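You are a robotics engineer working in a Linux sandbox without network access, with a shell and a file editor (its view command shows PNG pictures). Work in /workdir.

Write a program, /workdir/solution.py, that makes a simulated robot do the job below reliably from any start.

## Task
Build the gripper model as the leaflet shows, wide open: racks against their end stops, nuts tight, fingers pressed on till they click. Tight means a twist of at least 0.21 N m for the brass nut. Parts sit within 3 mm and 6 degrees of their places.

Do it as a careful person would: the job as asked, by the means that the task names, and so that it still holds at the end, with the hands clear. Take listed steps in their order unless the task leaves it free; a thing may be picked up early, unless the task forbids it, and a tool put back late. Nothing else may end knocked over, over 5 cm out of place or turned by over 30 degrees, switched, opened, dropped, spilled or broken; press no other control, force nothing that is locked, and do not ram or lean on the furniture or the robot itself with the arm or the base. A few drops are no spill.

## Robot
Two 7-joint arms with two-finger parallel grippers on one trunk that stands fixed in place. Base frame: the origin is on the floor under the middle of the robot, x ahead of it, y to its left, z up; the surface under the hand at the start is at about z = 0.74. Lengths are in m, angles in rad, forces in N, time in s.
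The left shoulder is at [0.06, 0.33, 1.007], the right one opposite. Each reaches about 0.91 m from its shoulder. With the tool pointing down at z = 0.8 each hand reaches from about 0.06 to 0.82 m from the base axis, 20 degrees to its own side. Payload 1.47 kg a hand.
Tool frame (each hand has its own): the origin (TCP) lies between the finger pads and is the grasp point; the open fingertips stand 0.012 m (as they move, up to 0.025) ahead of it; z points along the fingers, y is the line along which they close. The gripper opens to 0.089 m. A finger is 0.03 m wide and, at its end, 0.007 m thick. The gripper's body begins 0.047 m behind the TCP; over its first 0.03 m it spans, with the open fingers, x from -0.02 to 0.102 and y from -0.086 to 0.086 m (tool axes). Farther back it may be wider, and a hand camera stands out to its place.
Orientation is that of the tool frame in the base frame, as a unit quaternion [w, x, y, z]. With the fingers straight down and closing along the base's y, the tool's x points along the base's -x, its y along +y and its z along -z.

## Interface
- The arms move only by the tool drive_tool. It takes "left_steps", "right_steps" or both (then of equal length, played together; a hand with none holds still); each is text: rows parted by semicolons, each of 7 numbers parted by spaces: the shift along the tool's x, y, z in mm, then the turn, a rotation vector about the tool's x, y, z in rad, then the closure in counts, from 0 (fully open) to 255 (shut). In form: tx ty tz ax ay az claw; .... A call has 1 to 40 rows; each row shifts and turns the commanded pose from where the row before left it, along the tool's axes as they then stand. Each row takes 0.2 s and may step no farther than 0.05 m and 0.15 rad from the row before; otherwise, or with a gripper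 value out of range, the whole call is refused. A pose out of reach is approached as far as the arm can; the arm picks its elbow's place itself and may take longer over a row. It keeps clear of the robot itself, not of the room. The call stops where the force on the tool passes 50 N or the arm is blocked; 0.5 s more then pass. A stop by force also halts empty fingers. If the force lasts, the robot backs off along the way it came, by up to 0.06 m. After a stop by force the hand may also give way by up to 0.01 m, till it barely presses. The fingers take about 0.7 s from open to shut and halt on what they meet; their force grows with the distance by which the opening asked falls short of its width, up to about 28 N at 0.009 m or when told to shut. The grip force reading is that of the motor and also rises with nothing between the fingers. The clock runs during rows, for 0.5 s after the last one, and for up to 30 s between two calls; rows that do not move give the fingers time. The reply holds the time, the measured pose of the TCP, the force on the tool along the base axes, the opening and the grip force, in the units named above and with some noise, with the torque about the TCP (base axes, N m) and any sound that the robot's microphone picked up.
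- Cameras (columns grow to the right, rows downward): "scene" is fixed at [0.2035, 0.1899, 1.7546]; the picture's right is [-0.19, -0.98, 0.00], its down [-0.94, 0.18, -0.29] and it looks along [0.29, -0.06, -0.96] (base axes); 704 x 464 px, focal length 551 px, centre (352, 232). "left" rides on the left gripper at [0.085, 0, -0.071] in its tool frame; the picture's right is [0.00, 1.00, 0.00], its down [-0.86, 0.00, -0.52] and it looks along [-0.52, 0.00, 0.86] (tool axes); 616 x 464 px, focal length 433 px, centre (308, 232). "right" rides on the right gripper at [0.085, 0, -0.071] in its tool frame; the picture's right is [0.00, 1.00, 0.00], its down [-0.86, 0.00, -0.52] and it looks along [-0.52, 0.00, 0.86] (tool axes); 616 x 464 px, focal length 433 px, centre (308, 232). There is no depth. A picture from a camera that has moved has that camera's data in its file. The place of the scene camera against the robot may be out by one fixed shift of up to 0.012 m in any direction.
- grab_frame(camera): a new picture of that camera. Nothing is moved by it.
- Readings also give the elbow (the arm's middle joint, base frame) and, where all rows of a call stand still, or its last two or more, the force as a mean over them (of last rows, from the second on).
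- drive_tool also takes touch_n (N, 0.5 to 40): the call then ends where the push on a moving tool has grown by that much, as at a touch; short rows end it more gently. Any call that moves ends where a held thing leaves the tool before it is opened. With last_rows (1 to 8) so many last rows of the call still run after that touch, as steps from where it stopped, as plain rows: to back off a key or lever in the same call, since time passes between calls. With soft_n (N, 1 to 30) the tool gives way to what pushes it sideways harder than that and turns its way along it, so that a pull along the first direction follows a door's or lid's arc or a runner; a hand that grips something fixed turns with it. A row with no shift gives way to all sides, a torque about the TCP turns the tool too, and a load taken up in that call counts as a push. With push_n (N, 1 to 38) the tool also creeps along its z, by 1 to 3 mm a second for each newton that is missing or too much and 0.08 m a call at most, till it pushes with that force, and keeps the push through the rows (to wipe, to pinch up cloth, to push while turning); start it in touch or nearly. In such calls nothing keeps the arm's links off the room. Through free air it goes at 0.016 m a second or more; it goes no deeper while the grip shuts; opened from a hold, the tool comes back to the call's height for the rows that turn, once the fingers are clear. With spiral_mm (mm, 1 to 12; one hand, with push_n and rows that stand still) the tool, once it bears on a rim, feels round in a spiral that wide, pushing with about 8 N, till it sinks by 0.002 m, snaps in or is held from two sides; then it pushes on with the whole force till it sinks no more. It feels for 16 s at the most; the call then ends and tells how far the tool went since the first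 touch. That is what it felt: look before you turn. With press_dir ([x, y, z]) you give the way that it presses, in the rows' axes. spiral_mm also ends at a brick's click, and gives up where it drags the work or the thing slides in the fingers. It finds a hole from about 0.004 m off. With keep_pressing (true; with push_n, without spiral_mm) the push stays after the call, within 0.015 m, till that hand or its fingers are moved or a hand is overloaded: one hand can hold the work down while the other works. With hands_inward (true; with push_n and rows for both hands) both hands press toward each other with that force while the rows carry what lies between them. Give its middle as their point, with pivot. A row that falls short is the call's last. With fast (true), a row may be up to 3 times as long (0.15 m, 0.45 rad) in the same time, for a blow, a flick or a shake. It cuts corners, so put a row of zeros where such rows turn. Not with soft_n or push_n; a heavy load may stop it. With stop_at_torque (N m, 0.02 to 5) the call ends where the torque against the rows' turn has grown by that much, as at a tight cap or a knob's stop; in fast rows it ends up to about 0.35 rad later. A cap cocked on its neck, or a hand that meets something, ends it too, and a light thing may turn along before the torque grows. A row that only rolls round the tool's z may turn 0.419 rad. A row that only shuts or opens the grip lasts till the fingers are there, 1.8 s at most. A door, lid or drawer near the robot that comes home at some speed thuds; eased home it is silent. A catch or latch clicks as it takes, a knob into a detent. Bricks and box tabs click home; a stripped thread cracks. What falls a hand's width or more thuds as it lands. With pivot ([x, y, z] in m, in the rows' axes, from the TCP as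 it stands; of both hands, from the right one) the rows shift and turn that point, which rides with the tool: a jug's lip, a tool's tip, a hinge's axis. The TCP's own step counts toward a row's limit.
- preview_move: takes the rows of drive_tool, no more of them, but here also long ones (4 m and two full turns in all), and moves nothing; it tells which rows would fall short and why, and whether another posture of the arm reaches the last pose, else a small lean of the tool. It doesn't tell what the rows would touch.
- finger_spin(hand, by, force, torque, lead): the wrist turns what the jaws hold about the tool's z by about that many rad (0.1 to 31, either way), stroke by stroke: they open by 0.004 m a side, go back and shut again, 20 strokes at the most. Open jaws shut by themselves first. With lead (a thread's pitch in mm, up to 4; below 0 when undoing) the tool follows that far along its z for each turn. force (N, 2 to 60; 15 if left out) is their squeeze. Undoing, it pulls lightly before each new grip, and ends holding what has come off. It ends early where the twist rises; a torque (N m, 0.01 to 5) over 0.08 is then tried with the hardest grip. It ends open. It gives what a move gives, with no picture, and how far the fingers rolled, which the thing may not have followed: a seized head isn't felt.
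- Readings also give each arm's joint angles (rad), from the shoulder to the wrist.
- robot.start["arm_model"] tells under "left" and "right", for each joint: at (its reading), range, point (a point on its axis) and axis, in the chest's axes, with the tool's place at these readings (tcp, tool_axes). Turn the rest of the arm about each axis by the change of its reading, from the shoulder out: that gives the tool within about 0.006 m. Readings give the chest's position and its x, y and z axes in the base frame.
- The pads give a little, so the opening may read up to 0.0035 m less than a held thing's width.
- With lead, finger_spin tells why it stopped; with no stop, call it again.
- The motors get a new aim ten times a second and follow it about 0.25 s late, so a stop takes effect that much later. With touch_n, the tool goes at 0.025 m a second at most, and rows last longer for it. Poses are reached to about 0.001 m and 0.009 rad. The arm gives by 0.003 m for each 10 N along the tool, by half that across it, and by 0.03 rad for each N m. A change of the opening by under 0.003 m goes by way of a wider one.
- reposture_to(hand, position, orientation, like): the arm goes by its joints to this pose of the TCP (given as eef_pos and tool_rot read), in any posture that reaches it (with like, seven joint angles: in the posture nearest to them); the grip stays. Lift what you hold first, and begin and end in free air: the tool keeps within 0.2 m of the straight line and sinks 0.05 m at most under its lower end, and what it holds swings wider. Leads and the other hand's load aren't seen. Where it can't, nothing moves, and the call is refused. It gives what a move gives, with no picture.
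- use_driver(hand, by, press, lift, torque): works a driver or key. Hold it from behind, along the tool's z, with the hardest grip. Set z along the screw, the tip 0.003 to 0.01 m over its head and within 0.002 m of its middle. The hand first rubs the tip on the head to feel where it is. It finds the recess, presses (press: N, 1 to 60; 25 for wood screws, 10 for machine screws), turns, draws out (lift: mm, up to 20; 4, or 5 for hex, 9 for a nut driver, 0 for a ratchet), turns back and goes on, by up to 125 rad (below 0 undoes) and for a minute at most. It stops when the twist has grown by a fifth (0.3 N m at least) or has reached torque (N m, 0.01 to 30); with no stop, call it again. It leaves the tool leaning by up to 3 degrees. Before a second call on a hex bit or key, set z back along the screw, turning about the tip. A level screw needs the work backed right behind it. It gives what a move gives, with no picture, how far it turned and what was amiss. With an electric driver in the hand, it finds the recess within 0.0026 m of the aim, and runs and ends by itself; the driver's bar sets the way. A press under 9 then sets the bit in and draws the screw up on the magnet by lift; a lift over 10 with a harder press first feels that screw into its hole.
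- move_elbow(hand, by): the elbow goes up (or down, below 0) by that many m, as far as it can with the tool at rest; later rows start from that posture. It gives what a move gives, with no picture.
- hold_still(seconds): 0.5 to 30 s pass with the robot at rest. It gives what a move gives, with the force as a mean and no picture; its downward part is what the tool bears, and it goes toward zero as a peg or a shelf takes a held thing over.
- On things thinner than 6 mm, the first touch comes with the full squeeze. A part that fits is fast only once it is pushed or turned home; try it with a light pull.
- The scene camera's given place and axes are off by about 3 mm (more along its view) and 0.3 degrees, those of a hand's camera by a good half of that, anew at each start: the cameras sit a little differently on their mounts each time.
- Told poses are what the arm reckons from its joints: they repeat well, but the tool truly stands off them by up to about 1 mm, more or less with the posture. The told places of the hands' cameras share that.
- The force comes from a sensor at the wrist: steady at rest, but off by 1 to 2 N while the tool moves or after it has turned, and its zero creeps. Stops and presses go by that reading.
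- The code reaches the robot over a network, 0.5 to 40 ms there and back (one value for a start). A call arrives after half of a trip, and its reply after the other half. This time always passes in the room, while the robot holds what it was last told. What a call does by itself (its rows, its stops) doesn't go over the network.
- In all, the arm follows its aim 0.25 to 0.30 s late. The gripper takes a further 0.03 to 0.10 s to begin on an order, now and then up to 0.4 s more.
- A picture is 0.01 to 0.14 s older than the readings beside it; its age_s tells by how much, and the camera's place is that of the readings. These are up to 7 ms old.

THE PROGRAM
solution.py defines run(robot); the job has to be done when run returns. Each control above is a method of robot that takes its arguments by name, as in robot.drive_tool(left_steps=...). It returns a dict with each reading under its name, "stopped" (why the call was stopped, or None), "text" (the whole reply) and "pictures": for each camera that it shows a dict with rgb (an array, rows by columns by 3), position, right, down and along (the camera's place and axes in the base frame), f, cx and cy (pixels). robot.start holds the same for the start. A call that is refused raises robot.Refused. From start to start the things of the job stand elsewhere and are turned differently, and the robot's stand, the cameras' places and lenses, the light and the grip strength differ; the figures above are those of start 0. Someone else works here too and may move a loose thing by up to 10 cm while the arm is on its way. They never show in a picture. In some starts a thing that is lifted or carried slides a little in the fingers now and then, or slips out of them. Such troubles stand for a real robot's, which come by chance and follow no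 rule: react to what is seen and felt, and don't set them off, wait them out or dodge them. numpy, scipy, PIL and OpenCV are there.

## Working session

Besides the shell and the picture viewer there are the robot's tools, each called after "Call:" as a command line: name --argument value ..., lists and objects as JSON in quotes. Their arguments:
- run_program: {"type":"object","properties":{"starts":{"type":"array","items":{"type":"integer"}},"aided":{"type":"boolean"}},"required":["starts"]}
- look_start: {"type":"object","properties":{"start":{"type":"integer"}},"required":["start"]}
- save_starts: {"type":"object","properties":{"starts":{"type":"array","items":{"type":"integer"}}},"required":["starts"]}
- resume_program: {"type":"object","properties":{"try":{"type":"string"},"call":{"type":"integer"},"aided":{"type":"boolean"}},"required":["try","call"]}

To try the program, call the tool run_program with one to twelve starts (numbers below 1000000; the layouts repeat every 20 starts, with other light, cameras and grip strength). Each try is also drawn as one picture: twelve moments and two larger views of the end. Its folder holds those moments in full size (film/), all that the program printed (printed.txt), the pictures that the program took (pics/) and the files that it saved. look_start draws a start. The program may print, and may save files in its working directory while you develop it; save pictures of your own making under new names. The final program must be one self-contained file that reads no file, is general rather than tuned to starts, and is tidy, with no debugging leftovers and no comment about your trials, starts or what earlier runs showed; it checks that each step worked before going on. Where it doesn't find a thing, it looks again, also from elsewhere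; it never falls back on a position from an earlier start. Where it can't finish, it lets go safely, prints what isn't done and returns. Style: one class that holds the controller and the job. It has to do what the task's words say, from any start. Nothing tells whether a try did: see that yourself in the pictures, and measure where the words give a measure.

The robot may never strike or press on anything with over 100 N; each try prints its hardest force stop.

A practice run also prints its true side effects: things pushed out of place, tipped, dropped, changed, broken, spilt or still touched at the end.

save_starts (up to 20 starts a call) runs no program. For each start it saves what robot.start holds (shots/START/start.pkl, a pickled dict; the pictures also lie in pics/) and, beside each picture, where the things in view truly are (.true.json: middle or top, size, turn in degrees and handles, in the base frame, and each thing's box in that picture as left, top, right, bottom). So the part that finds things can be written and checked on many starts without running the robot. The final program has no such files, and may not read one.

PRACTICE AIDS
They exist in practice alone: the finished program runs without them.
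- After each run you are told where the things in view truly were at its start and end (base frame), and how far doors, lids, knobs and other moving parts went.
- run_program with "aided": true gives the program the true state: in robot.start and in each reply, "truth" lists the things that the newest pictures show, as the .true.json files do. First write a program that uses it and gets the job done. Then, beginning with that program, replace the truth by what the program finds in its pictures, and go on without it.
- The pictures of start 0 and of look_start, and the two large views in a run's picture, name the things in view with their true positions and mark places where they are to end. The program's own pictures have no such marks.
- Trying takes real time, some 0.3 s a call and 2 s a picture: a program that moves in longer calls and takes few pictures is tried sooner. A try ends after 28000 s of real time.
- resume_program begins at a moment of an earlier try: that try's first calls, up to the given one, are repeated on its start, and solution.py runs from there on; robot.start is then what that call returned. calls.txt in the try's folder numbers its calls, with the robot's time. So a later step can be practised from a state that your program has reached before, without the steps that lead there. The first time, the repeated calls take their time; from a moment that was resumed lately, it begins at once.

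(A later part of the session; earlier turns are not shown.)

```bash
cd /workdir && cp solution.py dev/final_030.py && cp -r src src_030 && sed -n 1,620p solution.py
```

```text
"""Builds the rack-and-pinion gripper model from its kit.

Parts are found by fitting the edges of their models to the hand cameras'
pictures, stood upright where they lie otherwise, and fitted in the order of
the leaflet.  Lengths are in mm, angles in degrees unless they are rotation
vectors, and poses are 4 x 4 matrices in the base frame.
"""
from contextlib import suppress
from itertools import compress, islice, product
from types import SimpleNamespace as Record

import cv2
import numpy as np
from scipy.spatial import ConvexHull
from scipy.spatial.transform import Rotation

HANDS = ("left", "right")
SIDE = {"left": 1, "right": -1}
OTHER = {"left": "right", "right": "left"}
DOWN = np.diag([-1.0, 1.0, -1.0])       # tool axes with the fingers straight down
FULL_OPEN = 88.9
CAMERA_AT = np.array([85.0, 0.0, -70.5])
CAMERA_LOOKS = np.array([-0.517, 0.0, 0.856])
PLUMB_VIEW = 31.0                       # pitch of the tool at which its camera looks straight down
SHOULDER = {hand: np.array([60.0, 330 * SIDE[hand], 1007]) for hand in HANDS}
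WRIST = 247.0                           # how far the wrist is behind the TCP
EASY_STRETCH = 615.0                    # from shoulder to wrist; the arm is straight at 649
CRAMPED = (135.0, 170.0, 135.0)         # least stretch and wrist distances from its own and the other shoulder
REST_JOINTS = [-0.19, -0.72, -0.23, 2.36, -0.15, 1.49, -0.87]
TABLE_Z = 740.0
BOARD_Z = 752.0
UP = np.array([0.0, 0.0, 1.0])
STUD_Y = 43.6
RELEASE = 7.0                           # how much the fingers open to leave a part
SEATED = 3.2                            # a part that comes this near to its seat has caught on nothing
STOP_GAP = 1.3                          # a rack goes in this far from its end stop
SLIDING = ("rack", "finger", "pad")     # the parts that slide in the housing
TOPPLES = {"ring": 60, "pinion": 70}    # a part set down at this slant tips onto its underside
PUSH = {"nut": 4, "pad": 18}            # N with which a part is put on, where it is not 8
AIMS = ((0, 0), (0, 0), (-1, 0), (1, 0), (0, 0.8), (0, -0.8))     # tool offsets for a part that catches
PITCH = 1.25                            # of the studs' thread
TIGHT = 0.3                             # N m

SURVEY_SHIFTS = ((0, 0), (-30, 60), (30, -60), (-45, -30))
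CALIBRATION_VIEWS = ((180, 31, 280), (250, 10, 200), (95, 10, 200), (0, 0, 170), (-15, -20, 230))
SLOT_SHADE = 0.6                        # a pad's slot is darker than this share of the face round it
PLAN_X, PLAN_Y, CELL = (100, 900), (-700, 700), 2     # extent and grain of a plan of the table
SURE = 0.62                             # a part with this score in wide views needs no close look
UNDECIDED = 0.3                         # value of a colour's map where a view tells nothing

COLOUR = {"housing": "dark", "label": "pale", "ring": "pale", "pinion": "brass", "bar": "pale", "rack": "pale",
          "cover": "blue", "nut": "brass", "finger": "orange", "pad": "dark"}

# Per part: how often it repeats round its upright axis, and whether it may be turned over.
SYMMETRY = {"ring": (12, True), "pinion": (12, False), "bar": (2, True), "rack": (1, False),
            "cover": (2, True), "nut": (12, False), "finger": (1, False), "pad": (2, False)}

# Pairs of faces to hold a part by: their middle, the turn of a frame whose y runs from one to
# the other, their distance, and their half sizes along that frame's x and z.
PINCHES = {
    "ring": [((0, 0, 4), (0, 0, yaw), 22, 1, 4) for yaw in range(0, 180, 30)],
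    "pinion": [pinch for yaw in range(0, 180, 30) for pinch in (
        ((0, 0, 12), (0, 0, yaw), 16, 1, 4), ((0, 0, 4), (0, 0, yaw + 15), 40.4, 1, 3.6))],
    "bar": [((0, 0, 8), (0, 0, 0), 20, 55, 8), ((0, 0, 8), (90, 0, 0), 16, 55, 10)],
    "rack": [((0, 0, 21), (0, 0, 90), 18, 10, 5), ((0, 0, 21), (0, 0, 0), 20, 9, 5)],
    "cover": [((0, 0, 4), (0, 0, 0), 48, 54, 4)],
    "nut": [((0, 0, 10), (0, 0, yaw + 15), 29, 3.8, 5) for yaw in range(0, 180, 30)],
    "finger": [((-3, 0, 8), (0, 0, 0), 22, 18, 8), ((15, 0, 22), (0, 0, 0), 22, 6, 11),
               ((0, 0, 8), (0, 0, 90), 42, 11, 8)],
    "pad": [((0, 0, 11), (0, 0, 90), 14, 11, 11), ((0, 0, 11), (0, 0, 0), 22, 7, 11),
            ((0, 0, 11), (90, 0, 0), 22, 7, 11)],
}
# Sideways places of the fingers on a short face and on a long one.
SHIFTS = {False: (0, -6, 6, -12, 12), True: (0, -18, 18, -36, 36, -50, 50)}


class GripperBuilder:
    """Controls the robot and does the job."""

    def __init__(self, robot):
        self.robot = robot
        self.troubles = (RuntimeError, ValueError, cv2.error, robot.Refused)
        self.tool = {}
        self.clicked = False
        self.take(robot.start)
        self.claw = dict.fromkeys(HANDS, 0)
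        self.mount = {camera: np.zeros(6) for camera in HANDS}
        self.jaw_offsets = {hand: [] for hand in HANDS}
        self.board_tone = {}
        self.models = self.make_models()
        for kind in SYMMETRY:
            self.describe_part(kind)
        self.board = self.housing = self.leaflet = None     # their poses
        self.front_edge = -160  # of the table, from the board's middle
        self.clutter = []       # unknown things to keep clear of
        self.loose = []         # parts where they were last seen
        self.decoys = []        # things that a close look showed not to be the part they seemed
        self.searches = 0
        self.to_do, self.built, self.unchecked = self.steps(), [], []
        self.held = None        # the part in a hand

    # ------------------------------------------------------------------ geometry

    @staticmethod
    def pose(at=(0, 0, 0), axes=None):
        pose = np.eye(4)
        pose[:3, 3] = at
        if axes is not None:
            pose[:3, :3] = axes
        return pose

    @staticmethod
    def rot(x=0.0, y=0.0, z=0.0):
        return Rotation.from_rotvec(np.radians([x, y, z])).as_matrix()

    @staticmethod
    def rotvec(axes):
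        return Rotation.from_matrix(axes[:3, :3]).as_rotvec()

    @staticmethod
    def apply(pose, points):
        return np.asarray(points) @ pose[:3, :3].T + pose[:3, 3]

    @staticmethod
    def unit(vector):
        return vector / (np.linalg.norm(vector, axis=-1, keepdims=True) + 1e-12)

    @staticmethod
    def angle(a, b):
        return np.degrees(np.arctan2(np.linalg.norm(np.cross(a, b)), np.dot(a, b)))

    def offset(self, a, b):
        """The distance and the angle between two poses."""
        between = np.linalg.inv(a) @ b
        return np.linalg.norm(between[:3, 3]), np.degrees(np.linalg.norm(self.rotvec(between)))

    def turned(self, x=0.0, y=0.0, z=0.0):
        return self.pose(axes=self.rot(x, y, z))

    def raised(self, pose, height):
        return self.pose((0, 0, height)) @ pose

    def nudged(self, pose, step):
        """The pose shifted by step[:3] and turned about its own origin by step[3:]."""
        return self.pose(pose[:3, 3] + step[:3], Rotation.from_rotvec(step[3:]).as_matrix() @ pose[:3, :3])

    def swing(self, a, b):
        """The shortest rotation that takes direction a to direction b."""
        axis = np.cross(a, b) + 1e-9 * np.cross(a, (0.6, 0.8, 0))
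        return self.rot(*(axis / np.linalg.norm(axis) * self.angle(a, b)))

    @staticmethod
    def box(x0, x1, y0, y1, z0, z1):
        return np.array(list(product((x0, x1), (y0, y1), (z0, z1))), float)

    @staticmethod
    def loft(x, *levels):
        """Rectangular sections (z, half length, half width) centred on (x, 0)."""
        return np.array([(x + a * dx, b * dy, z) for z, dx, dy in levels for a in (-1, 1) for b in (-1, 1)], float)

    @staticmethod
    def lathe(x, y, sides, *levels):
        """Round sections (z, radius) centred on (x, y)."""
        turn = np.arange(sides) * 2 * np.pi / sides
        return np.array([(x + r * np.cos(a), y + r * np.sin(a), z) for z, r in levels for a in turn])

    @staticmethod
    def faces(corners):
        """The face planes (normal, offset) of a convex solid; inside is negative."""
        planes = ConvexHull(corners).equations
        return planes[np.unique(planes.round(3) + 0.0, axis=0, return_index=True)[1]]

    @staticmethod
    def placed(solids, pose):
        back = np.linalg.inv(pose)
        return [planes @ back for planes in solids]

    @staticmethod
    def distance(points, planes):
        """How far points lie outside a convex solid, at the least."""
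        return (points @ planes[:, :3].T + planes[:, 3]).max(-1)

    @staticmethod
    def hidden(points, eye, solids, grown=-0.15):
        """Which points are hidden from the eye by one of the solids."""
        result = np.zeros(len(points), bool)
        for planes in solids:
            near = (points @ planes[:, :3].T + planes[:, 3] - grown).astype(np.float32)
            far = (eye @ planes[:, :3].T + planes[:, 3] - grown).astype(np.float32)
            cross = near / (near - far + 1e-9)
            enter = np.where(near > 0, np.where(far > 0, 2, cross), 0).max(1)
            leave = np.where((near <= 0) & (far > 0), cross, 1).min(1)
            result |= enter < leave
        return result

    # -------------------------------------------------------------------- models

    def model(self, solids, holes=(), slots=(), gap=2.0):
        """Samples the edges of a union of convex solids.

        Holes are (x, y, z, radius, facing) and slots (x, half length, half width, z, facing).
        """
        planes = [self.faces(solid) for solid in solids]
        rows = []

        def line(a, b, first, second):
            length = np.linalg.norm(b - a)
            count = max(1, round(length / gap))
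            return [[*a + (b - a) * (k + 0.5) / count, *(b - a) / length, *first, *second, length / count]
                    for k in range(count)]

        for solid in solids:
            hull = ConvexHull(solid)
            for i, neighbours in enumerate(hull.neighbors):
                for j in neighbours[neighbours > i]:
                    first, second = hull.equations[[i, j], :3]
                    if first @ second < 0.9995:
                        rows += line(*solid[np.intersect1d(hull.simplices[i], hull.simplices[j])], first, second)
        edges = np.array(rows)
        buried = []
        for a, b in ((1, -0.5), (-0.5, 1), (1, 1)):
            beside = edges[:, :3] + 0.2 * (a * edges[:, 6:9] + b * edges[:, 9:12])
            buried.append(np.any([self.distance(beside, solid) < 0 for solid in planes], axis=0))
        rows = list(edges[~(buried[0] | buried[1]) | (buried[2] & (buried[0] != buried[1]))])
        outer = len(rows)
        rims = [(self.lathe(x, y, max(12, round(6.3 * r / gap)), (z, r)), up) for x, y, z, r, up in holes]
        rims += [(self.loft(x, (z, dx, dy))[[0, 1, 3, 2]], up) for x, dx, dy, z, up in slots]
        for rim, up in rims:
            for a, b in zip(rim, np.roll(rim, 1, 0)):
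                rows += line(a, b, (0, 0, up), (0, 0, up))
        edges = np.array(rows)
        rounded = (edges[:, 6:9] * edges[:, 9:12]).sum(1) > 0.87
        rounded[outer:] = False
        corners = np.vstack(solids)
        corners = corners[ConvexHull(corners).vertices]
        low, high = corners.min(0), corners.max(0)
        volumes = [ConvexHull(solid).volume for solid in solids]
        return Record(solids=solids, planes=planes, corners=corners, low=low, high=high,
                      middle=(low + high) / 2, size=(high - low).max(),
                      weight_at=np.average([solid.mean(0) for solid in solids], axis=0, weights=volumes),
                      points=edges[:, :3], tangents=edges[:, 3:6], sides=(edges[:, 6:9], edges[:, 9:12]),
                      lengths=edges[:, 12], rounded=rounded)

    def make_models(self):
        """The kit's parts, each upright with its origin on its underside; the housing's is on its deck."""
        box, loft, lathe = self.box, self.loft, self.lathe

        def pin(x, y, radius, height):
            return lathe(x, y, 16, (0, radius), (height - 1.3, radius), (height, radius - 1))

        def bores(height, *spots):
            return [(x, 0, z, radius, up) for x, radius in spots for z, up in ((0, -1), (height, 1))]

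        half = [box(63, 69.1, -32.9, 32.9, 0, 9.8), box(23.3, 56.2, -14.3, -11.7, 0, 4.8),
                pin(0, STUD_Y, 4, 32.2), pin(40, STUD_Y, 3, 11.3), pin(-40, STUD_Y, 3, 11.3)]
        housing = [box(-85, 85, -66, 66, -46, -36), box(-70, 70, -53.6, 53.6, -26.5, 0), pin(0, 0, 4, 22.5)]
        housing += half + [solid * (-1, -1, 1) for solid in half]
        cog = np.array([(r, side * w, z) for side in (-1, 1) for r, w, z in (
            (13.6, 2.1, 0), (17.5, 2.3, 0), (20.85, 0.85, 0), (13.6, 2.1, 5.6), (17.5, 2.3, 5.6),
            (20.85, 0.85, 5.6), (13.6, 0.3, 8), (20.4, 0.3, 8))])
        pinion = [lathe(0, 0, 24, (0, 14.4), (8, 14.4)), lathe(0, 0, 24, (8, 8.1), (16.1, 8.1))]
        pinion += [cog @ self.rot(z=30 * k).T for k in range(12)]
        tooth = np.array([(side * w, y, z) for side in (-1, 1) for w, y in ((3.45, -22), (1.25, -15))
                          for z in (2, 15.8)])
        rack = [box(-8.9, 8.9, -10, 10, 0, 25.6), box(-8.9, 8.9, -22, -10, 0, 15.8),
                box(-8.9, 88.5, -32.7, -22, 0, 15.8), loft(0, (25.6, 4.6, 6), (34, 4.6, 6), (35.6, 3.2, 4.7))]
        rack += [tooth + (19.9 + 9.425 * k, 0, 0) for k in range(8)]
        finger = [box(-21, 21, -11, 11, 0, 16), box(9, 21, -11, 11, 16, 34),
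                  loft(15, (34, 3, 7), (48.6, 3, 7), (50.1, 1.9, 5.8))]
        nut = [lathe(0, 0, 12, (5, 15.1), (15.1, 15.1)), lathe(0, 0, 24, (0, 8.6), (5, 8.6))]
        pad = [box(-6.9, 6.9, -10.9, 10.9, 0, 16.8), box(-6, 6, -10, 10, 16, 18),
               box(-6.9, 6.9, -10.9, 10.9, 17.4, 21.9)]
        return {
            "housing": self.model(housing, [(x, 0, -35.3, 4.2, 1) for x in (-77, 77)], gap=3),
            "board": self.model([box(-150, 150, -320, 320, -12, 0)], gap=4),
            "label": self.model([box(-144, -132, -60, 60, 0, 0.3)], gap=8),
            "leaflet": self.model([np.array([(x, y, z) for x, z in ((0, 0), (140, 268), (200, 0))
                                             for y in (-210, 210)], float)], gap=8),
            "ring": self.model([lathe(0, 0, 24, (0, 11.1), (8, 11.1))], bores(8, (0, 4.4))),
            "pinion": self.model(pinion, bores(16.1, (0, 4.3))),
            "bar": self.model([box(-55.1, 55.1, -10, 10, 0, 16.1)], bores(16.1, (0, 4.7), (-40, 3.6), (40, 3.6))),
            "rack": self.model(rack),
            "cover": self.model([box(-54, 54, -24, 24, 0, 8)], bores(8, (0, 8.8), (-STUD_Y, 4.7), (STUD_Y, 4.7))),
            "nut": self.model(nut, bores(15.1, (0, 4.4))),
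            "finger": self.model(finger, slots=[(-11, 4.75, 6.25, 0, -1)]),
            "pad": self.model(pad, slots=[(0, 3, 7.1, 0, -1)]),
        }

    def describe_part(self, kind):
        """Adds a part's symmetries, the ways that it can lie and the ways to hold it to its model."""
        model = self.models[kind]
        folds, reversible = SYMMETRY[kind]
< truncated lines 293-353 >
...4 or in_the_way.any():
                    continue
                spread = np.linalg.norm(face[covered].std(0))
                overlap = tip - local[covered, 2].min()
                lever = np.linalg.norm(face[covered].mean(0) - model.weight_at)
                if spread > 1.1 and overlap > 2.5:
                    cost = 12 / spread + 8 / overlap + lever / 15 + abs(shift) / min(12, 3 + half_length)
                    firm = overlap > 3.5 and abs(shift) < min(half_length + 6, 40)
                    grips.append(Record(pose=pose, width=width, centred=shift == 0, firm=firm,
                                        cost=cost if firm else cost + 4))
        return grips

    @staticmethod
    def fingertip(opening):
        """How far the fingertips stand ahead of the TCP."""
        return np.sqrt(55 ** 2 - (opening / 2 - 9) ** 2) - 30

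    def hand_solids(self, opening):
        """The two fingers (three solids each), the gripper's body, its camera and the wrist, in the tool's frame."""
        tip, inner = self.fingertip(opening), opening / 2
        shapes = (((0, 12, 7), (3, 15, 7), (40, 15, 7)), ((13, 11, 15), (42, 11, 15)),
                  ((40, 15, 15), (54, 15, 34), (75, 15, 45)))
        fingers = [np.array([(a * half, side * (inner + y), tip - back) for back, half, thick in levels
                             for a in (-1, 1) for y in (0, thick)]) for side in (-1, 1) for levels in shapes]
        return fingers + [self.loft(0, (-47, 24, 52), (-75, 38, 54), (-85, 52, 54), (-215, 52, 52)),
                          self.box(30, 102, -16, 16, -100, -60), self.lathe(0, 0, 8, (-215, 120), (-310, 120))]

    def hand_model(self, opening):
        opening = int(min(opening, FULL_OPEN))
        if opening not in self.models:
            self.models[opening] = self.model(self.hand_solids(opening), gap=5)
        return self.models[opening]

    # -------------------------------------------------------------------- motion

    def take(self, reply):
        """Keeps the readings of a reply and returns why its call stopped, if it did."""
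        self.reading = reply
        self.clicked |= "snap" in reply.get("text", "")
        for hand in HANDS:
            w, x, y, z = reply[hand + "_tool_rot"]
            axes = Rotation.from_quat([x, y, z, w]).as_matrix()
            self.tool[hand] = self.pose(np.array(reply[hand + "_eef_pos"]) * 1000, axes)
        return reply.get("stopped")

    def width(self, hand):
        return self.reading[hand + "_width"] * 1000

    def force(self, hand):
        return np.array(self.reading[hand + "_wrist_force"])

    def pointing(self, heading, pitch=0.0):
        """Tool axes; at heading 0 the camera is on the robot's side of the fingers."""
        return self.rot(z=heading) @ self.rot(y=pitch) @ DOWN

    def view_pose(self, point, heading, pitch, distance):
        """The tool pose at which the camera looks at a point from a distance."""
        axes = self.pointing(heading, pitch)
        return self.pose(point - axes @ (CAMERA_AT + distance * CAMERA_LOOKS), axes)

    def twist(self, hand, pose):
        """Splits a tool pose into a lean and a heading, and tells the wrist's winding there."""
        lean = self.swing(-UP, pose[:3, 2])
        flat = lean.T @ pose[:3, :3] @ DOWN
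        heading = np.degrees(np.arctan2(flat[1, 0], flat[0, 0]))
        bearing = np.degrees(np.arctan2(*(pose[:3, 3] - SHOULDER[hand])[1::-1]))
        return self.rotvec(lean), heading, (SIDE[hand] * (heading - bearing) + 30) % 360 - 30

    def stretch(self, hand, pose):
        """How far the wrist is from the shoulder at a tool pose."""
        x, y, z = self.apply(np.linalg.inv(pose), SHOULDER[hand])
        return np.hypot(np.hypot(x, y) - 76, z + WRIST)

    def strain(self, hand, pose):
        """How awkward a pose is: a wrist near its limits, fingers that point back, a long or a short reach."""
        lean, _, winding = self.twist(hand, pose)
        outward = self.unit((pose[:3, 3] - SHOULDER[hand])[:2])
        stretch = self.stretch(hand, pose)
        return ((abs(winding - 140) / 140) ** 4 + 2 * max(0, -pose[:2, 2] @ outward) + np.linalg.norm(lean)
                + max(0, (stretch - EASY_STRETCH) / 15, (200 - stretch) / 50))

    def leg(self, hand, start, end, winding, pace):
        """Poses along a straight line, turning the way that the wrist can follow."""
        lean0, heading0, wound0 = self.twist(hand, start)
        lean1, heading1, wound1 = self.twist(hand, end)
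        wound0 += 360 * round((winding - wound0) / 360)
        for other in (wound1 - 360, wound1 + 360):
            if -45 < other < 345 and abs(other - wound0) < abs(wound1 - wound0):
                wound1 = other
        turn = heading1 - heading0
        turn += 360 * round((SIDE[hand] * (wound1 - wound0) - turn) / 360)
        shift = end[:3, 3] - start[:3, 3]
        sweep = np.hypot(np.radians(turn), np.linalg.norm(lean1 - lean0))
        count = int(np.ceil(max(np.linalg.norm(shift) / pace, sweep / (max(pace, 40) / 320), 1)))
        poses = []
        for part in np.arange(1, count + 1) / count:
            lean = Rotation.from_rotvec(lean0 + part * (lean1 - lean0)).as_matrix()
            poses.append(self.pose(start[:3, 3] + part * shift, lean @ self.pointing(heading0 + part * turn)))
        return poses, wound1

    def path(self, hand, stations, pace=40.0):
        """The poses from the tool's through the stations, at most pace apart."""
        poses = [self.tool[hand]]
        winding = 180 + np.degrees(self.reading[hand + "_joint angles"][6])
        for station in stations:
            more, winding = self.leg(hand, poses[-1], station, winding, pace)
            poses += more
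        return poses

    def rows(self, hand, poses):
        steps = [np.linalg.inv(before) @ after for before, after in zip(poses, poses[1:])]
        rows = [[f"{value:.5f}" for value in (*step[:3, 3], *self.rotvec(step))] for step in steps]
        return {hand + "_steps": "; ".join(" ".join(row + [str(self.claw[hand])]) for row in rows)}

    def cramped(self, hand, pose):
        """Whether the wrist is too near a shoulder at a tool pose."""
        wrist = self.apply(pose, -WRIST * UP)
        own, other = (np.linalg.norm(wrist - SHOULDER[one]) for one in (hand, OTHER[hand]))
        return np.less((self.stretch(hand, pose), own, other), CRAMPED).any()

    def reaches(self, hand, stations):
        """Whether the arm can follow a path through the stations."""
        if any(self.cramped(hand, pose) for pose in stations):
            return False
        try:
            reply = self.robot.preview_move(**self.rows(hand, self.path(hand, stations, 220)))
        except self.robot.Refused:
            return False
        return "fall short" not in reply["text"]

    def drive(self, hand, poses, **options):
        """Drives from the first pose through the others and returns why it stopped, if it did."""
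        for first in range(0, len(poses) - 1, 40):
            stop = self.take(self.robot.drive_tool(**self.rows(hand, poses[first:first + 41]), **options))
            if stop:
                return stop
        return None

    def stay(self, hand, rows=1, **options):
        return self.drive(hand, [self.tool[hand]] * (rows + 1), **options)

    def feel(self, hand, goal, force, pace=3.0):
        """Moves slowly toward a pose and tells whether a touch ended the move."""
        return bool(self.drive(hand, self.path(hand, [goal], pace), touch_n=force))

    def follow(self, hand, stations, pace=40.0):
        """Moves through free air and tells whether the tool came to rest at the last station."""
        goal = stations[-1]
        for way in (stations, [goal], [goal]):
            stop = self.drive(hand, self.path(hand, way, pace) + [goal])
            if stop:
                raise RuntimeError(f"the {hand} hand was {stop}")
            miss = max(self.offset(goal, self.tool[hand]))
            if not 3 < miss < 10:
                break
        return miss <= 3

    def move(self, hand, *stations, pace=40.0):
        if not self.follow(hand, stations, pace):
            raise RuntimeError(f"the {hand} hand fell short of its goal")

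    def set_opening(self, hand, opening):
        self.claw[hand] = int(np.clip(round(255 * (1 - opening / FULL_OPEN)), 0, 255))
        self.stay(hand)

    # -------------------------------------------------------------------- vision

    def look(self, camera):
        return self.make_view(self.robot.grab_frame(camera=camera)["pictures"][camera], camera)

    def make_view(self, picture, camera):
        """Prepares a picture for edge fitting."""
        red, green, blue = cv2.split(cv2.GaussianBlur(picture["rgb"].astype(np.float32), (0, 0), 0.8))
        grey = (red + green + blue) / 3
        channels = cv2.merge([grey, 0.8 * (red - blue), 0.8 * green - 0.4 * (red + blue)])
        gain = 1 / np.sqrt(cv2.GaussianBlur(grey, (0, 0), 4) + 8)[..., None]
        dx, dy = (cv2.Sobel(channels, cv2.CV_32F, *order) * gain for order in ((1, 0), (0, 1)))
        tensor = cv2.merge([(dx * dx).sum(2), (dx * dy).sum(2), (dy * dy).sum(2)])
        axes = Rotation.from_matrix(np.array([picture["right"], picture["down"], picture["along"]]).T).as_matrix()
        view = Record(rgb=picture["rgb"], grey=grey, tensor=tensor, camera=camera, focal=picture["f"],
                      centre=np.array([picture["cx"], picture["cy"]]) - 0.5,
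                      told=self.pose(np.array(picture["position"]) * 1000, axes),
                      faint=1 + 2.5 * np.sqrt(np.median(tensor[::3, ::3, 0] + tensor[::3, ::3, 2])),
                      tool=self.tool[camera])
        self.remount(view)
        fingers = self.hand_solids(self.width(camera))[:6]
        view.fingers = self.placed([self.faces(solid) for solid in fingers], view.tool)
        if self.held and self.held.hand == camera:
            in_tool = np.linalg.inv(self.held.pose)
            fingers += [self.apply(in_tool, solid) for solid in self.models[self.held.part.kind].solids]
        view.of_fingers = self.silhouette(view, fingers, view.tool, 4)
        return view

    def remount(self, view):
        view.pose = view.told @ self.nudged(np.eye(4), self.mount[view.camera])

    @staticmethod
    def project(view, points):
        local = (points - view.pose[:3, 3]) @ view.pose[:3, :3]
        return local[..., :2] / np.maximum(local[..., 2:], 1) * view.focal + view.centre

    def visible(self, model, pose, view, cover=()):
        """The indices of the model's edge samples that the view shows."""
        eye = (view.pose[:3, 3] - pose[:3, 3]) @ pose[:3, :3]
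        first, second = (((eye - model.points) * side).sum(1) > 0 for side in model.sides)
        index = np.nonzero(np.where(model.rounded, first != second, first | second))[0]
        if len(model.planes) > 1:
            index = index[~self.hidden(model.points[index], eye, model.planes)]
        points = self.apply(pose, model.points[index])
        pixels = self.project(view, points)
        inside = ((pixels > 4) & (pixels < np.array(view.rgb.shape[1::-1]) - 5)).all(1)
        return index[inside & ~self.hidden(points, view.pose[:3, 3], [*view.fingers, *cover], 0.8)]

    def match_edges(self, model, pose, view, index, reach):
        """Looks across each edge sample, up to reach pixels away, for the picture's edge."""
        points = self.apply(pose, model.points[index])
        pixels = self.project(view, points)
        along = self.project(view, points + 0.1 * model.tangents[index] @ pose[:3, :3].T) - pixels
        lengths = 10 * np.linalg.norm(along, axis=1) * model.lengths[index]
        across = self.unit(along[:, ::-1] * (-1, 1))
        step = max(0.5, reach / 8)
        offsets = np.arange(-8, 9) * step
        grid = (pixels[:, None] + across[:, None] * offsets[:, None]).astype(np.float32)
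        xx, xy, yy = cv2.split(cv2.remap(view.tensor, grid[..., 0], grid[..., 1], cv2.INTER_LINEAR))
        nx, ny = across[:, :1], across[:, 1:]
        edge = np.sqrt(np.maximum(3 * (xx * nx * nx + 2 * xy * nx * ny + yy * ny * ny) - 2 * (xx + yy), 0))
        before, here, after = edge[:, :-2], edge[:, 1:-1], edge[:, 2:]
        strength = here ** 2 / (here ** 2 + view.faint ** 2) * ((here >= before) & (here > after))
        merit = strength * np.exp(-0.5 * (offsets[1:-1] / (0.6 * reach)) ** 2) * np.sqrt(here)
        best = np.arange(len(index)), merit.argmax(1)
        bend = before[best] - 2 * here[best] + after[best] - 1e-6
        misses = offsets[1:-1][best[1]] + step * np.clip(0.5 * (before[best] - after[best]) / bend, -0.5, 0.5)
        local = (points - view.pose[:3, 3]) @ view.pose[:3, :3]
        slope = np.c_[across, -(across * local[:, :2]).sum(1) / local[:, 2]] * (view.focal / local[:, 2:])
        pull = slope @ view.pose[:3, :3].T
        found = strength[best] * lengths
        return Record(misses=misses, length=lengths.sum(), hit=(found * np.exp(-0.5 * (misses / 0.8) ** 2)).sum(),
                      weights=found / ((0.35 * reach) ** 2 + misses ** 2) / 4,
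                      by_part=np.c_[pull, np.cross(points - pose[:3, 3], pull)],
                      by_camera=-np.c_[slope, np.cross(local, slope)])

    def fit(self, model, pose, views, slack=(10, 10, 10, 15, 15, 15), frame=np.eye(3), cover=(),
            reaches=(10, 8, 6, 4, 3, 2, 2)):
        """Fits a model's pose to the views and returns it with the share of its edges that were found.

        The slack says how far the guess may be out, along and about the axes of the frame.
        """
        guess = pose
        axes = np.kron(np.eye(2), frame[:3, :3])
        prior = axes @ np.diag(1 / np.r_[slack[:3], np.radians(slack[3:])] ** 2) @ axes.T
        for count, reach in enumerate(reaches):
            if count % 3 == 0:
                shown = [(view, self.visible(model, pose, view, cover)) for view in views]
            normal = prior.copy()
            right = -prior @ np.r_[pose[:3, 3] - guess[:3, 3], self.rotvec(pose[:3, :3] @ guess[:3, :3].T)]
            matches = [self.match_edges(model, pose, view, index, reach) for view, index in shown if len(index)]
            for match in matches:
                normal += match.by_part.T @ (match.by_part * match.weights[:, None])
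                right += match.by_part.T @ (match.weights * match.misses)
            pose = self.nudged(pose, np.linalg.solve(normal, right))
        return pose, sum(match.hit for match in matches) / (20 + sum(match.length for match in matches))

    def calibrate(self, hand, views):
        """Fits the housing's place on the board together with the mount of the camera that sees it."""
        model, pose = self.models["housing"], self.housing
        prior = 1 / np.array([100, 100, 1e-3, 1, 1, 1, 2, 2, 2, 0.004, 0.004, 0.004]) ** 2
        for reach in (18, 14, 10, 8, 6, 4, 3, 2, 2, 2):
            normal, right = np.diag(prior), -prior * np.r_[np.zeros(6), self.mount[hand]]
```

Call:
run_program --starts '[104,105,106,107]'

```text
start 104: the program ran to its end; ended at 1034 s after 499 calls; force stops 0; side effects: none; picture: runs/030_start104/film.png
truly, at the start (base frame, m): gripper housing middle [0.425, 0.05, 0.791], turned -90.0 degrees; thrust ring middle [0.294, 0.028, 0.751], turned -79.0 degrees; pinion middle [0.585, -0.156, 0.76], turned 26.0 degrees; cover plate middle [0.575, -0.245, 0.756], turned -95.0 degrees; guide bar middle [0.349, 0.399, 0.748], turned 171.0 degrees; gear rack middle [0.523, 0.304, 0.77], turned 83.0 degrees; finger pad middle [0.386, 0.26, 0.763], turned 72.0 degrees; guide bar middle [0.389, -0.309, 0.748], turned 27.0 degrees; gear rack middle [0.497, -0.14, 0.77], turned 125.0 degrees; finger pad middle [0.283, -0.031, 0.751], turned -70.0 degrees; brass nut middle [0.313, 0.281, 0.759], turned 19.0 degrees; gripper finger middle [0.353, 0.339, 0.777], turned -23.0 degrees; brass nut middle [0.295, -0.282, 0.75], turned -128.0 degrees; gripper finger middle [0.402, -0.192, 0.777], turned 34.0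 degrees; gripper kit board middle [0.45, 0.05, 0.746], turned -90.0 degrees; gripper leaflet middle [0.768, 0.098, 0.873], turned -83.0 degrees
truly, at the end (base frame, m): gripper housing middle [0.425, 0.05, 0.791], turned -90.0 degrees; pinion middle [0.426, 0.05, 0.814], turned -1.0 degrees; cover plate middle [0.425, 0.051, 0.818], turned -90.0 degrees; guide bar middle [0.383, 0.05, 0.806], turned 90.0 degrees; gear rack middle [0.415, 0.063, 0.816], turned -90.0 degrees; finger pad middle [0.425, 0.023, 0.869], turned 90.0 degrees; guide bar middle [0.469, 0.051, 0.806], turned 90.0 degrees; gear rack middle [0.437, 0.037, 0.816], turned 90.0 degrees; finger pad middle [0.427, 0.078, 0.869], turned -91.0 degrees; brass nut middle [0.382, 0.05, 0.83], turned -123.0 degrees; gripper finger middle [0.425, 0.008, 0.849], turned 90.0 degrees; brass nut middle [0.469, 0.05, 0.83], turned -157.0 degrees; gripper finger middle [0.427, 0.093, 0.849], turned -90.0 degrees; yellow plug middle [0.527, 0.427, 0.746], turned -11.0 degrees; yellow lead middle [0.545, 0.544, 0.742]; yellow plug middle [0.562, 0.427, 0.746], turned -42.0 degrees
The ring is in its place.
The pinion is in its place.
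The bar is in its place.
The bar is in its place.
The rack is in its place.
The rack is in its place.
The cover is in its place.
The nut is in its place.
The nut is in its place.
The finger is in its place.
The finger is in its place.
The pad is in its place.
The pad is in its place.
The pad is in its place.
The gripper model is built.

start 105: the program ran to its end; ended at 984 s after 455 calls; force stops 0; side effects: none; picture: runs/030_start105/film.png
truly, at the start (base frame, m): gripper housing middle [0.307, -0.022, 0.791], turned 70.0 degrees; thrust ring middle [0.248, 0.305, 0.744], turned 125.0 degrees; pinion middle [0.369, -0.22, 0.76], turned 77.0 degrees; cover plate middle [0.508, -0.05, 0.756], turned -2.0 degrees; guide bar middle [0.513, 0.043, 0.76], turned 16.0 degrees; gear rack middle [0.427, 0.268, 0.77], turned 65.0 degrees; finger pad middle [0.564, 0.147, 0.751], turned 153.0 degrees; guide bar middle [0.414, -0.155, 0.76], turned 179.0 degrees; gear rack middle [0.471, -0.297, 0.77], turned -108.0 degrees; finger pad middle [0.56, -0.303, 0.751], turned -12.0 degrees; brass nut middle [0.3, 0.15, 0.759], turned 32.0 degrees; gripper finger middle [0.361, 0.211, 0.777], turned -95.0 degrees; brass nut middle [0.266, -0.273, 0.759], turned 39.0 degrees; gripper finger middle [0.348, -0.344, 0.777], turned -99.0 degrees; gripper kit board middle [0.4, -0.05, 0.746], turned -90.0 degrees; gripper leaflet middle [0.698, 0.011, 0.873], turned -90.0 degrees
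truly, at the end (base frame, m): gripper housing middle [0.307, -0.022, 0.791], turned 70.0 degrees; pinion middle [0.307, -0.022, 0.814], turned 129.0 degrees; cover plate middle [0.308, -0.022, 0.818], turned 69.0 degrees; guide bar middle [0.348, -0.037, 0.806], turned -110.0 degrees; gear rack middle [0.301, -0.005, 0.816], turned -110.0 degrees; finger pad middle [0.317, 0.004, 0.869], turned -111.0 degrees; guide bar middle [0.266, -0.007, 0.806], turned -110.0 degrees; gear rack middle [0.313, -0.038, 0.816], turned 70.0 degrees; finger pad middle [0.297, -0.048, 0.869], turned 69.0 degrees; brass nut middle [0.348, -0.037, 0.83], turned -115.0 degrees; gripper finger middle [0.322, 0.018, 0.849], turned -110.0 degrees; brass nut middle [0.266, -0.007, 0.83], turned -56.0 degrees; gripper finger middle [0.292, -0.061, 0.849], turned 70.0 degrees; yellow lead middle [0.495, 0.445, 0.742]; yellow plug middle [0.477, 0.327, 0.746], turned -11.0 degrees; yellow plug middle [0.512, 0.327, 0.746], turned -42.0 degrees
The ring is in its place.
The pinion is in its place.
The bar is in its place.
The bar is in its place.
The rack is in its place.
The rack is in its place.
The cover is in its place.
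The nut is in its place.
The nut is in its place.
The finger is in its place.
The finger is in its place.
The pad is in its place.
The pad is in its place.
The pad is in its place.
The gripper model is built.

start 106: the program ran to its end; ended at 682 s after 430 calls; force stops 0; side effects: none; picture: runs/030_start106/film.png
truly, at the start (base frame, m): gripper housing middle [0.423, 0.028, 0.791], turned -94.0 degrees; thrust ring middle [0.42, 0.18, 0.756], turned -16.0 degrees; pinion middle [0.297, -0.234, 0.76], turned 129.0 degrees; cover plate middle [0.304, 0.244, 0.756], turned -178.0 degrees; guide bar middle [0.522, 0.277, 0.76], turned 70.0 degrees; gear rack middle [0.438, 0.26, 0.77], turned -88.0 degrees; finger pad middle [0.486, 0.155, 0.763], turned -152.0 degrees; guide bar middle [0.262, -0.106, 0.76], turned 156.0 degrees; gear rack middle [0.461, -0.132, 0.77], turned 165.0 degrees; finger pad middle [0.238, 0.076, 0.751], turned -30.0 degrees; brass nut middle [0.285, 0.334, 0.759], turned 14.0 degrees; gripper finger middle [0.368, 0.388, 0.772], turned -102.0 degrees; brass nut middle [0.228, -0.227, 0.747], turned -138.0 degrees; gripper finger middle [0.361, -0.26, 0.777], turned 177.0 degrees; gripper kit board middle [0.4, 0.05, 0.746], turned -90.0 degrees; yellow plug middle [0.477, 0.427, 0.746], turned -11.0 degrees
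truly, at the end (base frame, m): gripper housing middle [0.423, 0.028, 0.791], turned -94.0 degrees; pinion middle [0.423, 0.028, 0.814], turned 146.0 degrees; cover plate middle [0.304, 0.244, 0.756], turned -178.0 degrees; guide bar middle [0.467, 0.025, 0.806], turned 86.0 degrees; gear rack middle [0.41, 0.155, 0.768], turned -138.0 degrees; finger pad middle [0.486, 0.155, 0.763], turned -153.0 degrees; guide bar middle [0.379, 0.031, 0.806], turned 86.0 degrees; gear rack middle [0.433, 0.014, 0.816], turned 86.0 degrees; finger pad middle [0.238, 0.076, 0.751], turned -30.0 degrees; brass nut middle [0.285, 0.334, 0.759], turned 14.0 degrees; gripper finger middle [0.368, 0.389, 0.772], turned -101.0 degrees; brass nut middle [0.228, -0.227, 0.747], turned -138.0 degrees; gripper finger middle [0.361, -0.26, 0.777], turned 177.0 degrees; yellow plug middle [0.477, 0.427, 0.746], turned -11.0 degrees; yellow lead middle [0.495, 0.545, 0.742]; yellow plug middle [0.512, 0.427, 0.746], turned -42.0 degrees
The ring is in its place.
The pinion is in its place.
The bar is in its place.
The bar is in its place.
The rack is in its place.
Trying again: the left hand was stopped in row 10 (left hand): the held thing left the tool; the commanded pose is now the measured one.
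Stopped: no rack was found. Not done: rack, cover, nut, nut, finger, finger, pad, pad.

start 107: the program ran to its end; ended at 1293 s after 622 calls; force stops 0; side effects: none; picture: runs/030_start107/film.png
truly, at the start (base frame, m): gripper housing middle [0.475, 0.15, 0.791], turned -90.0 degrees; thrust ring middle [0.32, 0.376, 0.744], turned -128.0 degrees; pinion middle [0.345, 0.167, 0.758], turned -138.0 degrees; cover plate middle [0.615, 0.068, 0.756], turned 3.0 degrees; guide bar middle [0.573, 0.457, 0.76], turned -4.0 degrees; gear rack middle [0.475, 0.479, 0.77], turned 98.0 degrees; finger pad middle [0.498, 0.031, 0.763], turned -152.0 degrees; guide bar middle [0.627, -0.132, 0.76], turned 83.0 degrees; gear rack middle [0.538, -0.06, 0.77], turned 87.0 degrees; finger pad middle [0.487, -0.21, 0.751], turned -17.0 degrees; brass nut middle [0.351, 0.441, 0.759], turned 90.0 degrees; gripper finger middle [0.454, 0.377, 0.777], turned -29.0 degrees; brass nut middle [0.337, -0.128, 0.75], turned -20.0 degrees; gripper finger middle [0.45, -0.139, 0.777], turned -26.0 degrees; gripper kit board middle [0.5, 0.15, 0.746], turned -90.0 degrees; green t-shirt middle [0.69, -0.393, 0.765], its own corners (two of the hem, then the upper outer ends) [[0.728, -0.407, 0.742], [0.687, -0.358, 0.779], [0.668, -0.286, 0.758], [0.742, -0.498, 0.741]], the middle of its top edge [0.571, -0.34, 0.745], 23% lying open
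truly, at the end (base frame, m): gripper housing middle [0.474, 0.151, 0.791], turned -90.0 degrees; pinion middle [0.474, 0.151, 0.814], turned 178.0 degrees; cover plate middle [0.474, 0.151, 0.818], turned -90.0 degrees; guide bar middle [0.518, 0.151, 0.806], turned -90.0 degrees; gear rack middle [0.486, 0.138, 0.816], turned 90.0 degrees; finger pad middle [0.475, 0.123, 0.869], turned -91.0 degrees; guide bar middle [0.43, 0.15, 0.806], turned 90.0 degrees; gear rack middle [0.463, 0.164, 0.816], turned -90.0 degrees; finger pad middle [0.475, 0.178, 0.869], turned 89.0 degrees; brass nut middle [0.431, 0.151, 0.83], turned 178.0 degrees; gripper finger middle [0.475, 0.108, 0.849], turned 90.0 degrees; brass nut middle [0.518, 0.151, 0.83], turned -110.0 degrees; gripper finger middle [0.475, 0.193, 0.849], turned -90.0 degrees; yellow plug middle [0.577, 0.527, 0.746], turned -11.0 degrees; yellow plug middle [0.612, 0.527, 0.746], turned -42.0 degrees
The ring is in its place.
The pinion is in its place.
Trying again: the left hand was stopped in row 16 (left hand): the held thing left the tool; the commanded pose is now the measured one.
The bar is in its place.
The bar is in its place.
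The rack is in its place.
The rack is in its place.
The cover is in its place.
Trying again: the left hand was stopped in row 13 (left hand): the held thing left the tool; the commanded pose is now the measured one.
The nut is in its place.
The nut is in its place.
The finger is in its place.
The finger is in its place.
The pad is in its place.
The pad is in its place.
The pad is in its place.
The gripper model is built.
```

```bash
cd /workdir && ls runs/030_start106 runs/030_start106/pics | head -120 && tail -60 runs/030_start106/calls.txt | cut -c1-170
```

```text
runs/030_start106:
calls.txt
film
film.png
pics
printed.txt
solution.py

runs/030_start106/pics:
000_left.json
000_left.png
000_right.json
000_right.png
000_scene.json
000_scene.png
006_right.json
006_right.png
011_left.json
011_left.png
014_left.json
014_left.png
017_left.json
017_left.png
021_left.json
021_left.png
024_left.json
024_left.png
029_right.json
029_right.png
033_right.json
033_right.png
036_right.json
036_right.png
039_right.json
039_right.png
043_right.json
043_right.png
047_right.json
047_right.png
051_right.json
051_right.png
054_right.json
054_right.png
058_right.json
058_right.png
063_left.json
063_left.png
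067_left.json
067_left.png
071_left.json
071_left.png
074_left.json
074_left.png
078_left.json
078_left.png
082_left.json
082_left.png
086_left.json
086_left.png
089_left.json
089_left.png
093_left.json
093_left.png
096_left.json
096_left.png
100_left.json
100_left.png
103_left.json
103_left.png
107_left.json
107_left.png
111_left.json
111_left.png
118_left.json
118_left.png
120_left.json
120_left.png
126_left.json
126_left.png
131_right.json
131_right.png
134_right.json
134_right.png
139_right.json
139_right.png
146_right.json
146_right.png
148_right.json
148_right.png
154_right.json
154_right.png
158_right.json
158_right.png
161_right.json
161_right.png
166_right.json
166_right.png
172_right.json
172_right.png
174_right.json
174_right.png
180_right.json
180_right.png
186_left.json
186_left.png
189_left.json
189_left.png
194_left.json
194_left.png
200_left.json
200_left.png
202_left.json
202_left.png
208_left.json
208_left.png
213_right.json
213_right.png
217_right.json
217_right.png
221_right.json
371 586.7 s preview_move
372 591.8 s drive_tool
373 591.9 s grab_frame
374 591.9 s preview_move
375 594.3 s drive_tool
376 594.3 s grab_frame
377 594.3 s preview_move
378 596.1 s drive_tool
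379 596.1 s grab_frame
380 596.1 s preview_move
381 598.5 s drive_tool
382 598.5 s grab_frame
383 601.1 s drive_tool
384 601.1 s preview_move
385 604.6 s drive_tool
386 604.7 s grab_frame
387 604.7 s preview_move
388 607.1 s drive_tool
389 607.1 s grab_frame
390 607.1 s preview_move
391 608.9 s drive_tool
392 608.9 s grab_frame
393 608.9 s preview_move
394 611.3 s drive_tool
395 611.3 s grab_frame
396 626.9 s drive_tool
397 626.9 s preview_move
398 630.0 s drive_tool
399 630.1 s grab_frame
400 630.1 s preview_move
401 632.5 s drive_tool
402 632.5 s grab_frame
403 632.5 s preview_move
404 634.3 s drive_tool
405 634.3 s grab_frame
406 634.3 s preview_move
407 636.7 s drive_tool
408 636.7 s grab_frame
409 639.9 s drive_tool
410 639.9 s preview_move
411 642.8 s drive_tool
412 642.9 s grab_frame
413 642.9 s preview_move
414 645.2 s drive_tool
415 645.3 s grab_frame
416 645.3 s preview_move
417 647.0 s drive_tool
418 647.1 s grab_frame
419 647.1 s preview_move
420 649.5 s drive_tool
421 649.5 s grab_frame
422 667.4 s drive_tool
423 667.5 s preview_move
424 671.0 s drive_tool
425 671.0 s grab_frame
426 671.2 s preview_move
427 675.4 s drive_tool
428 675.4 s grab_frame
429 678.0 s drive_tool
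430 682.4 s drive_tool
```

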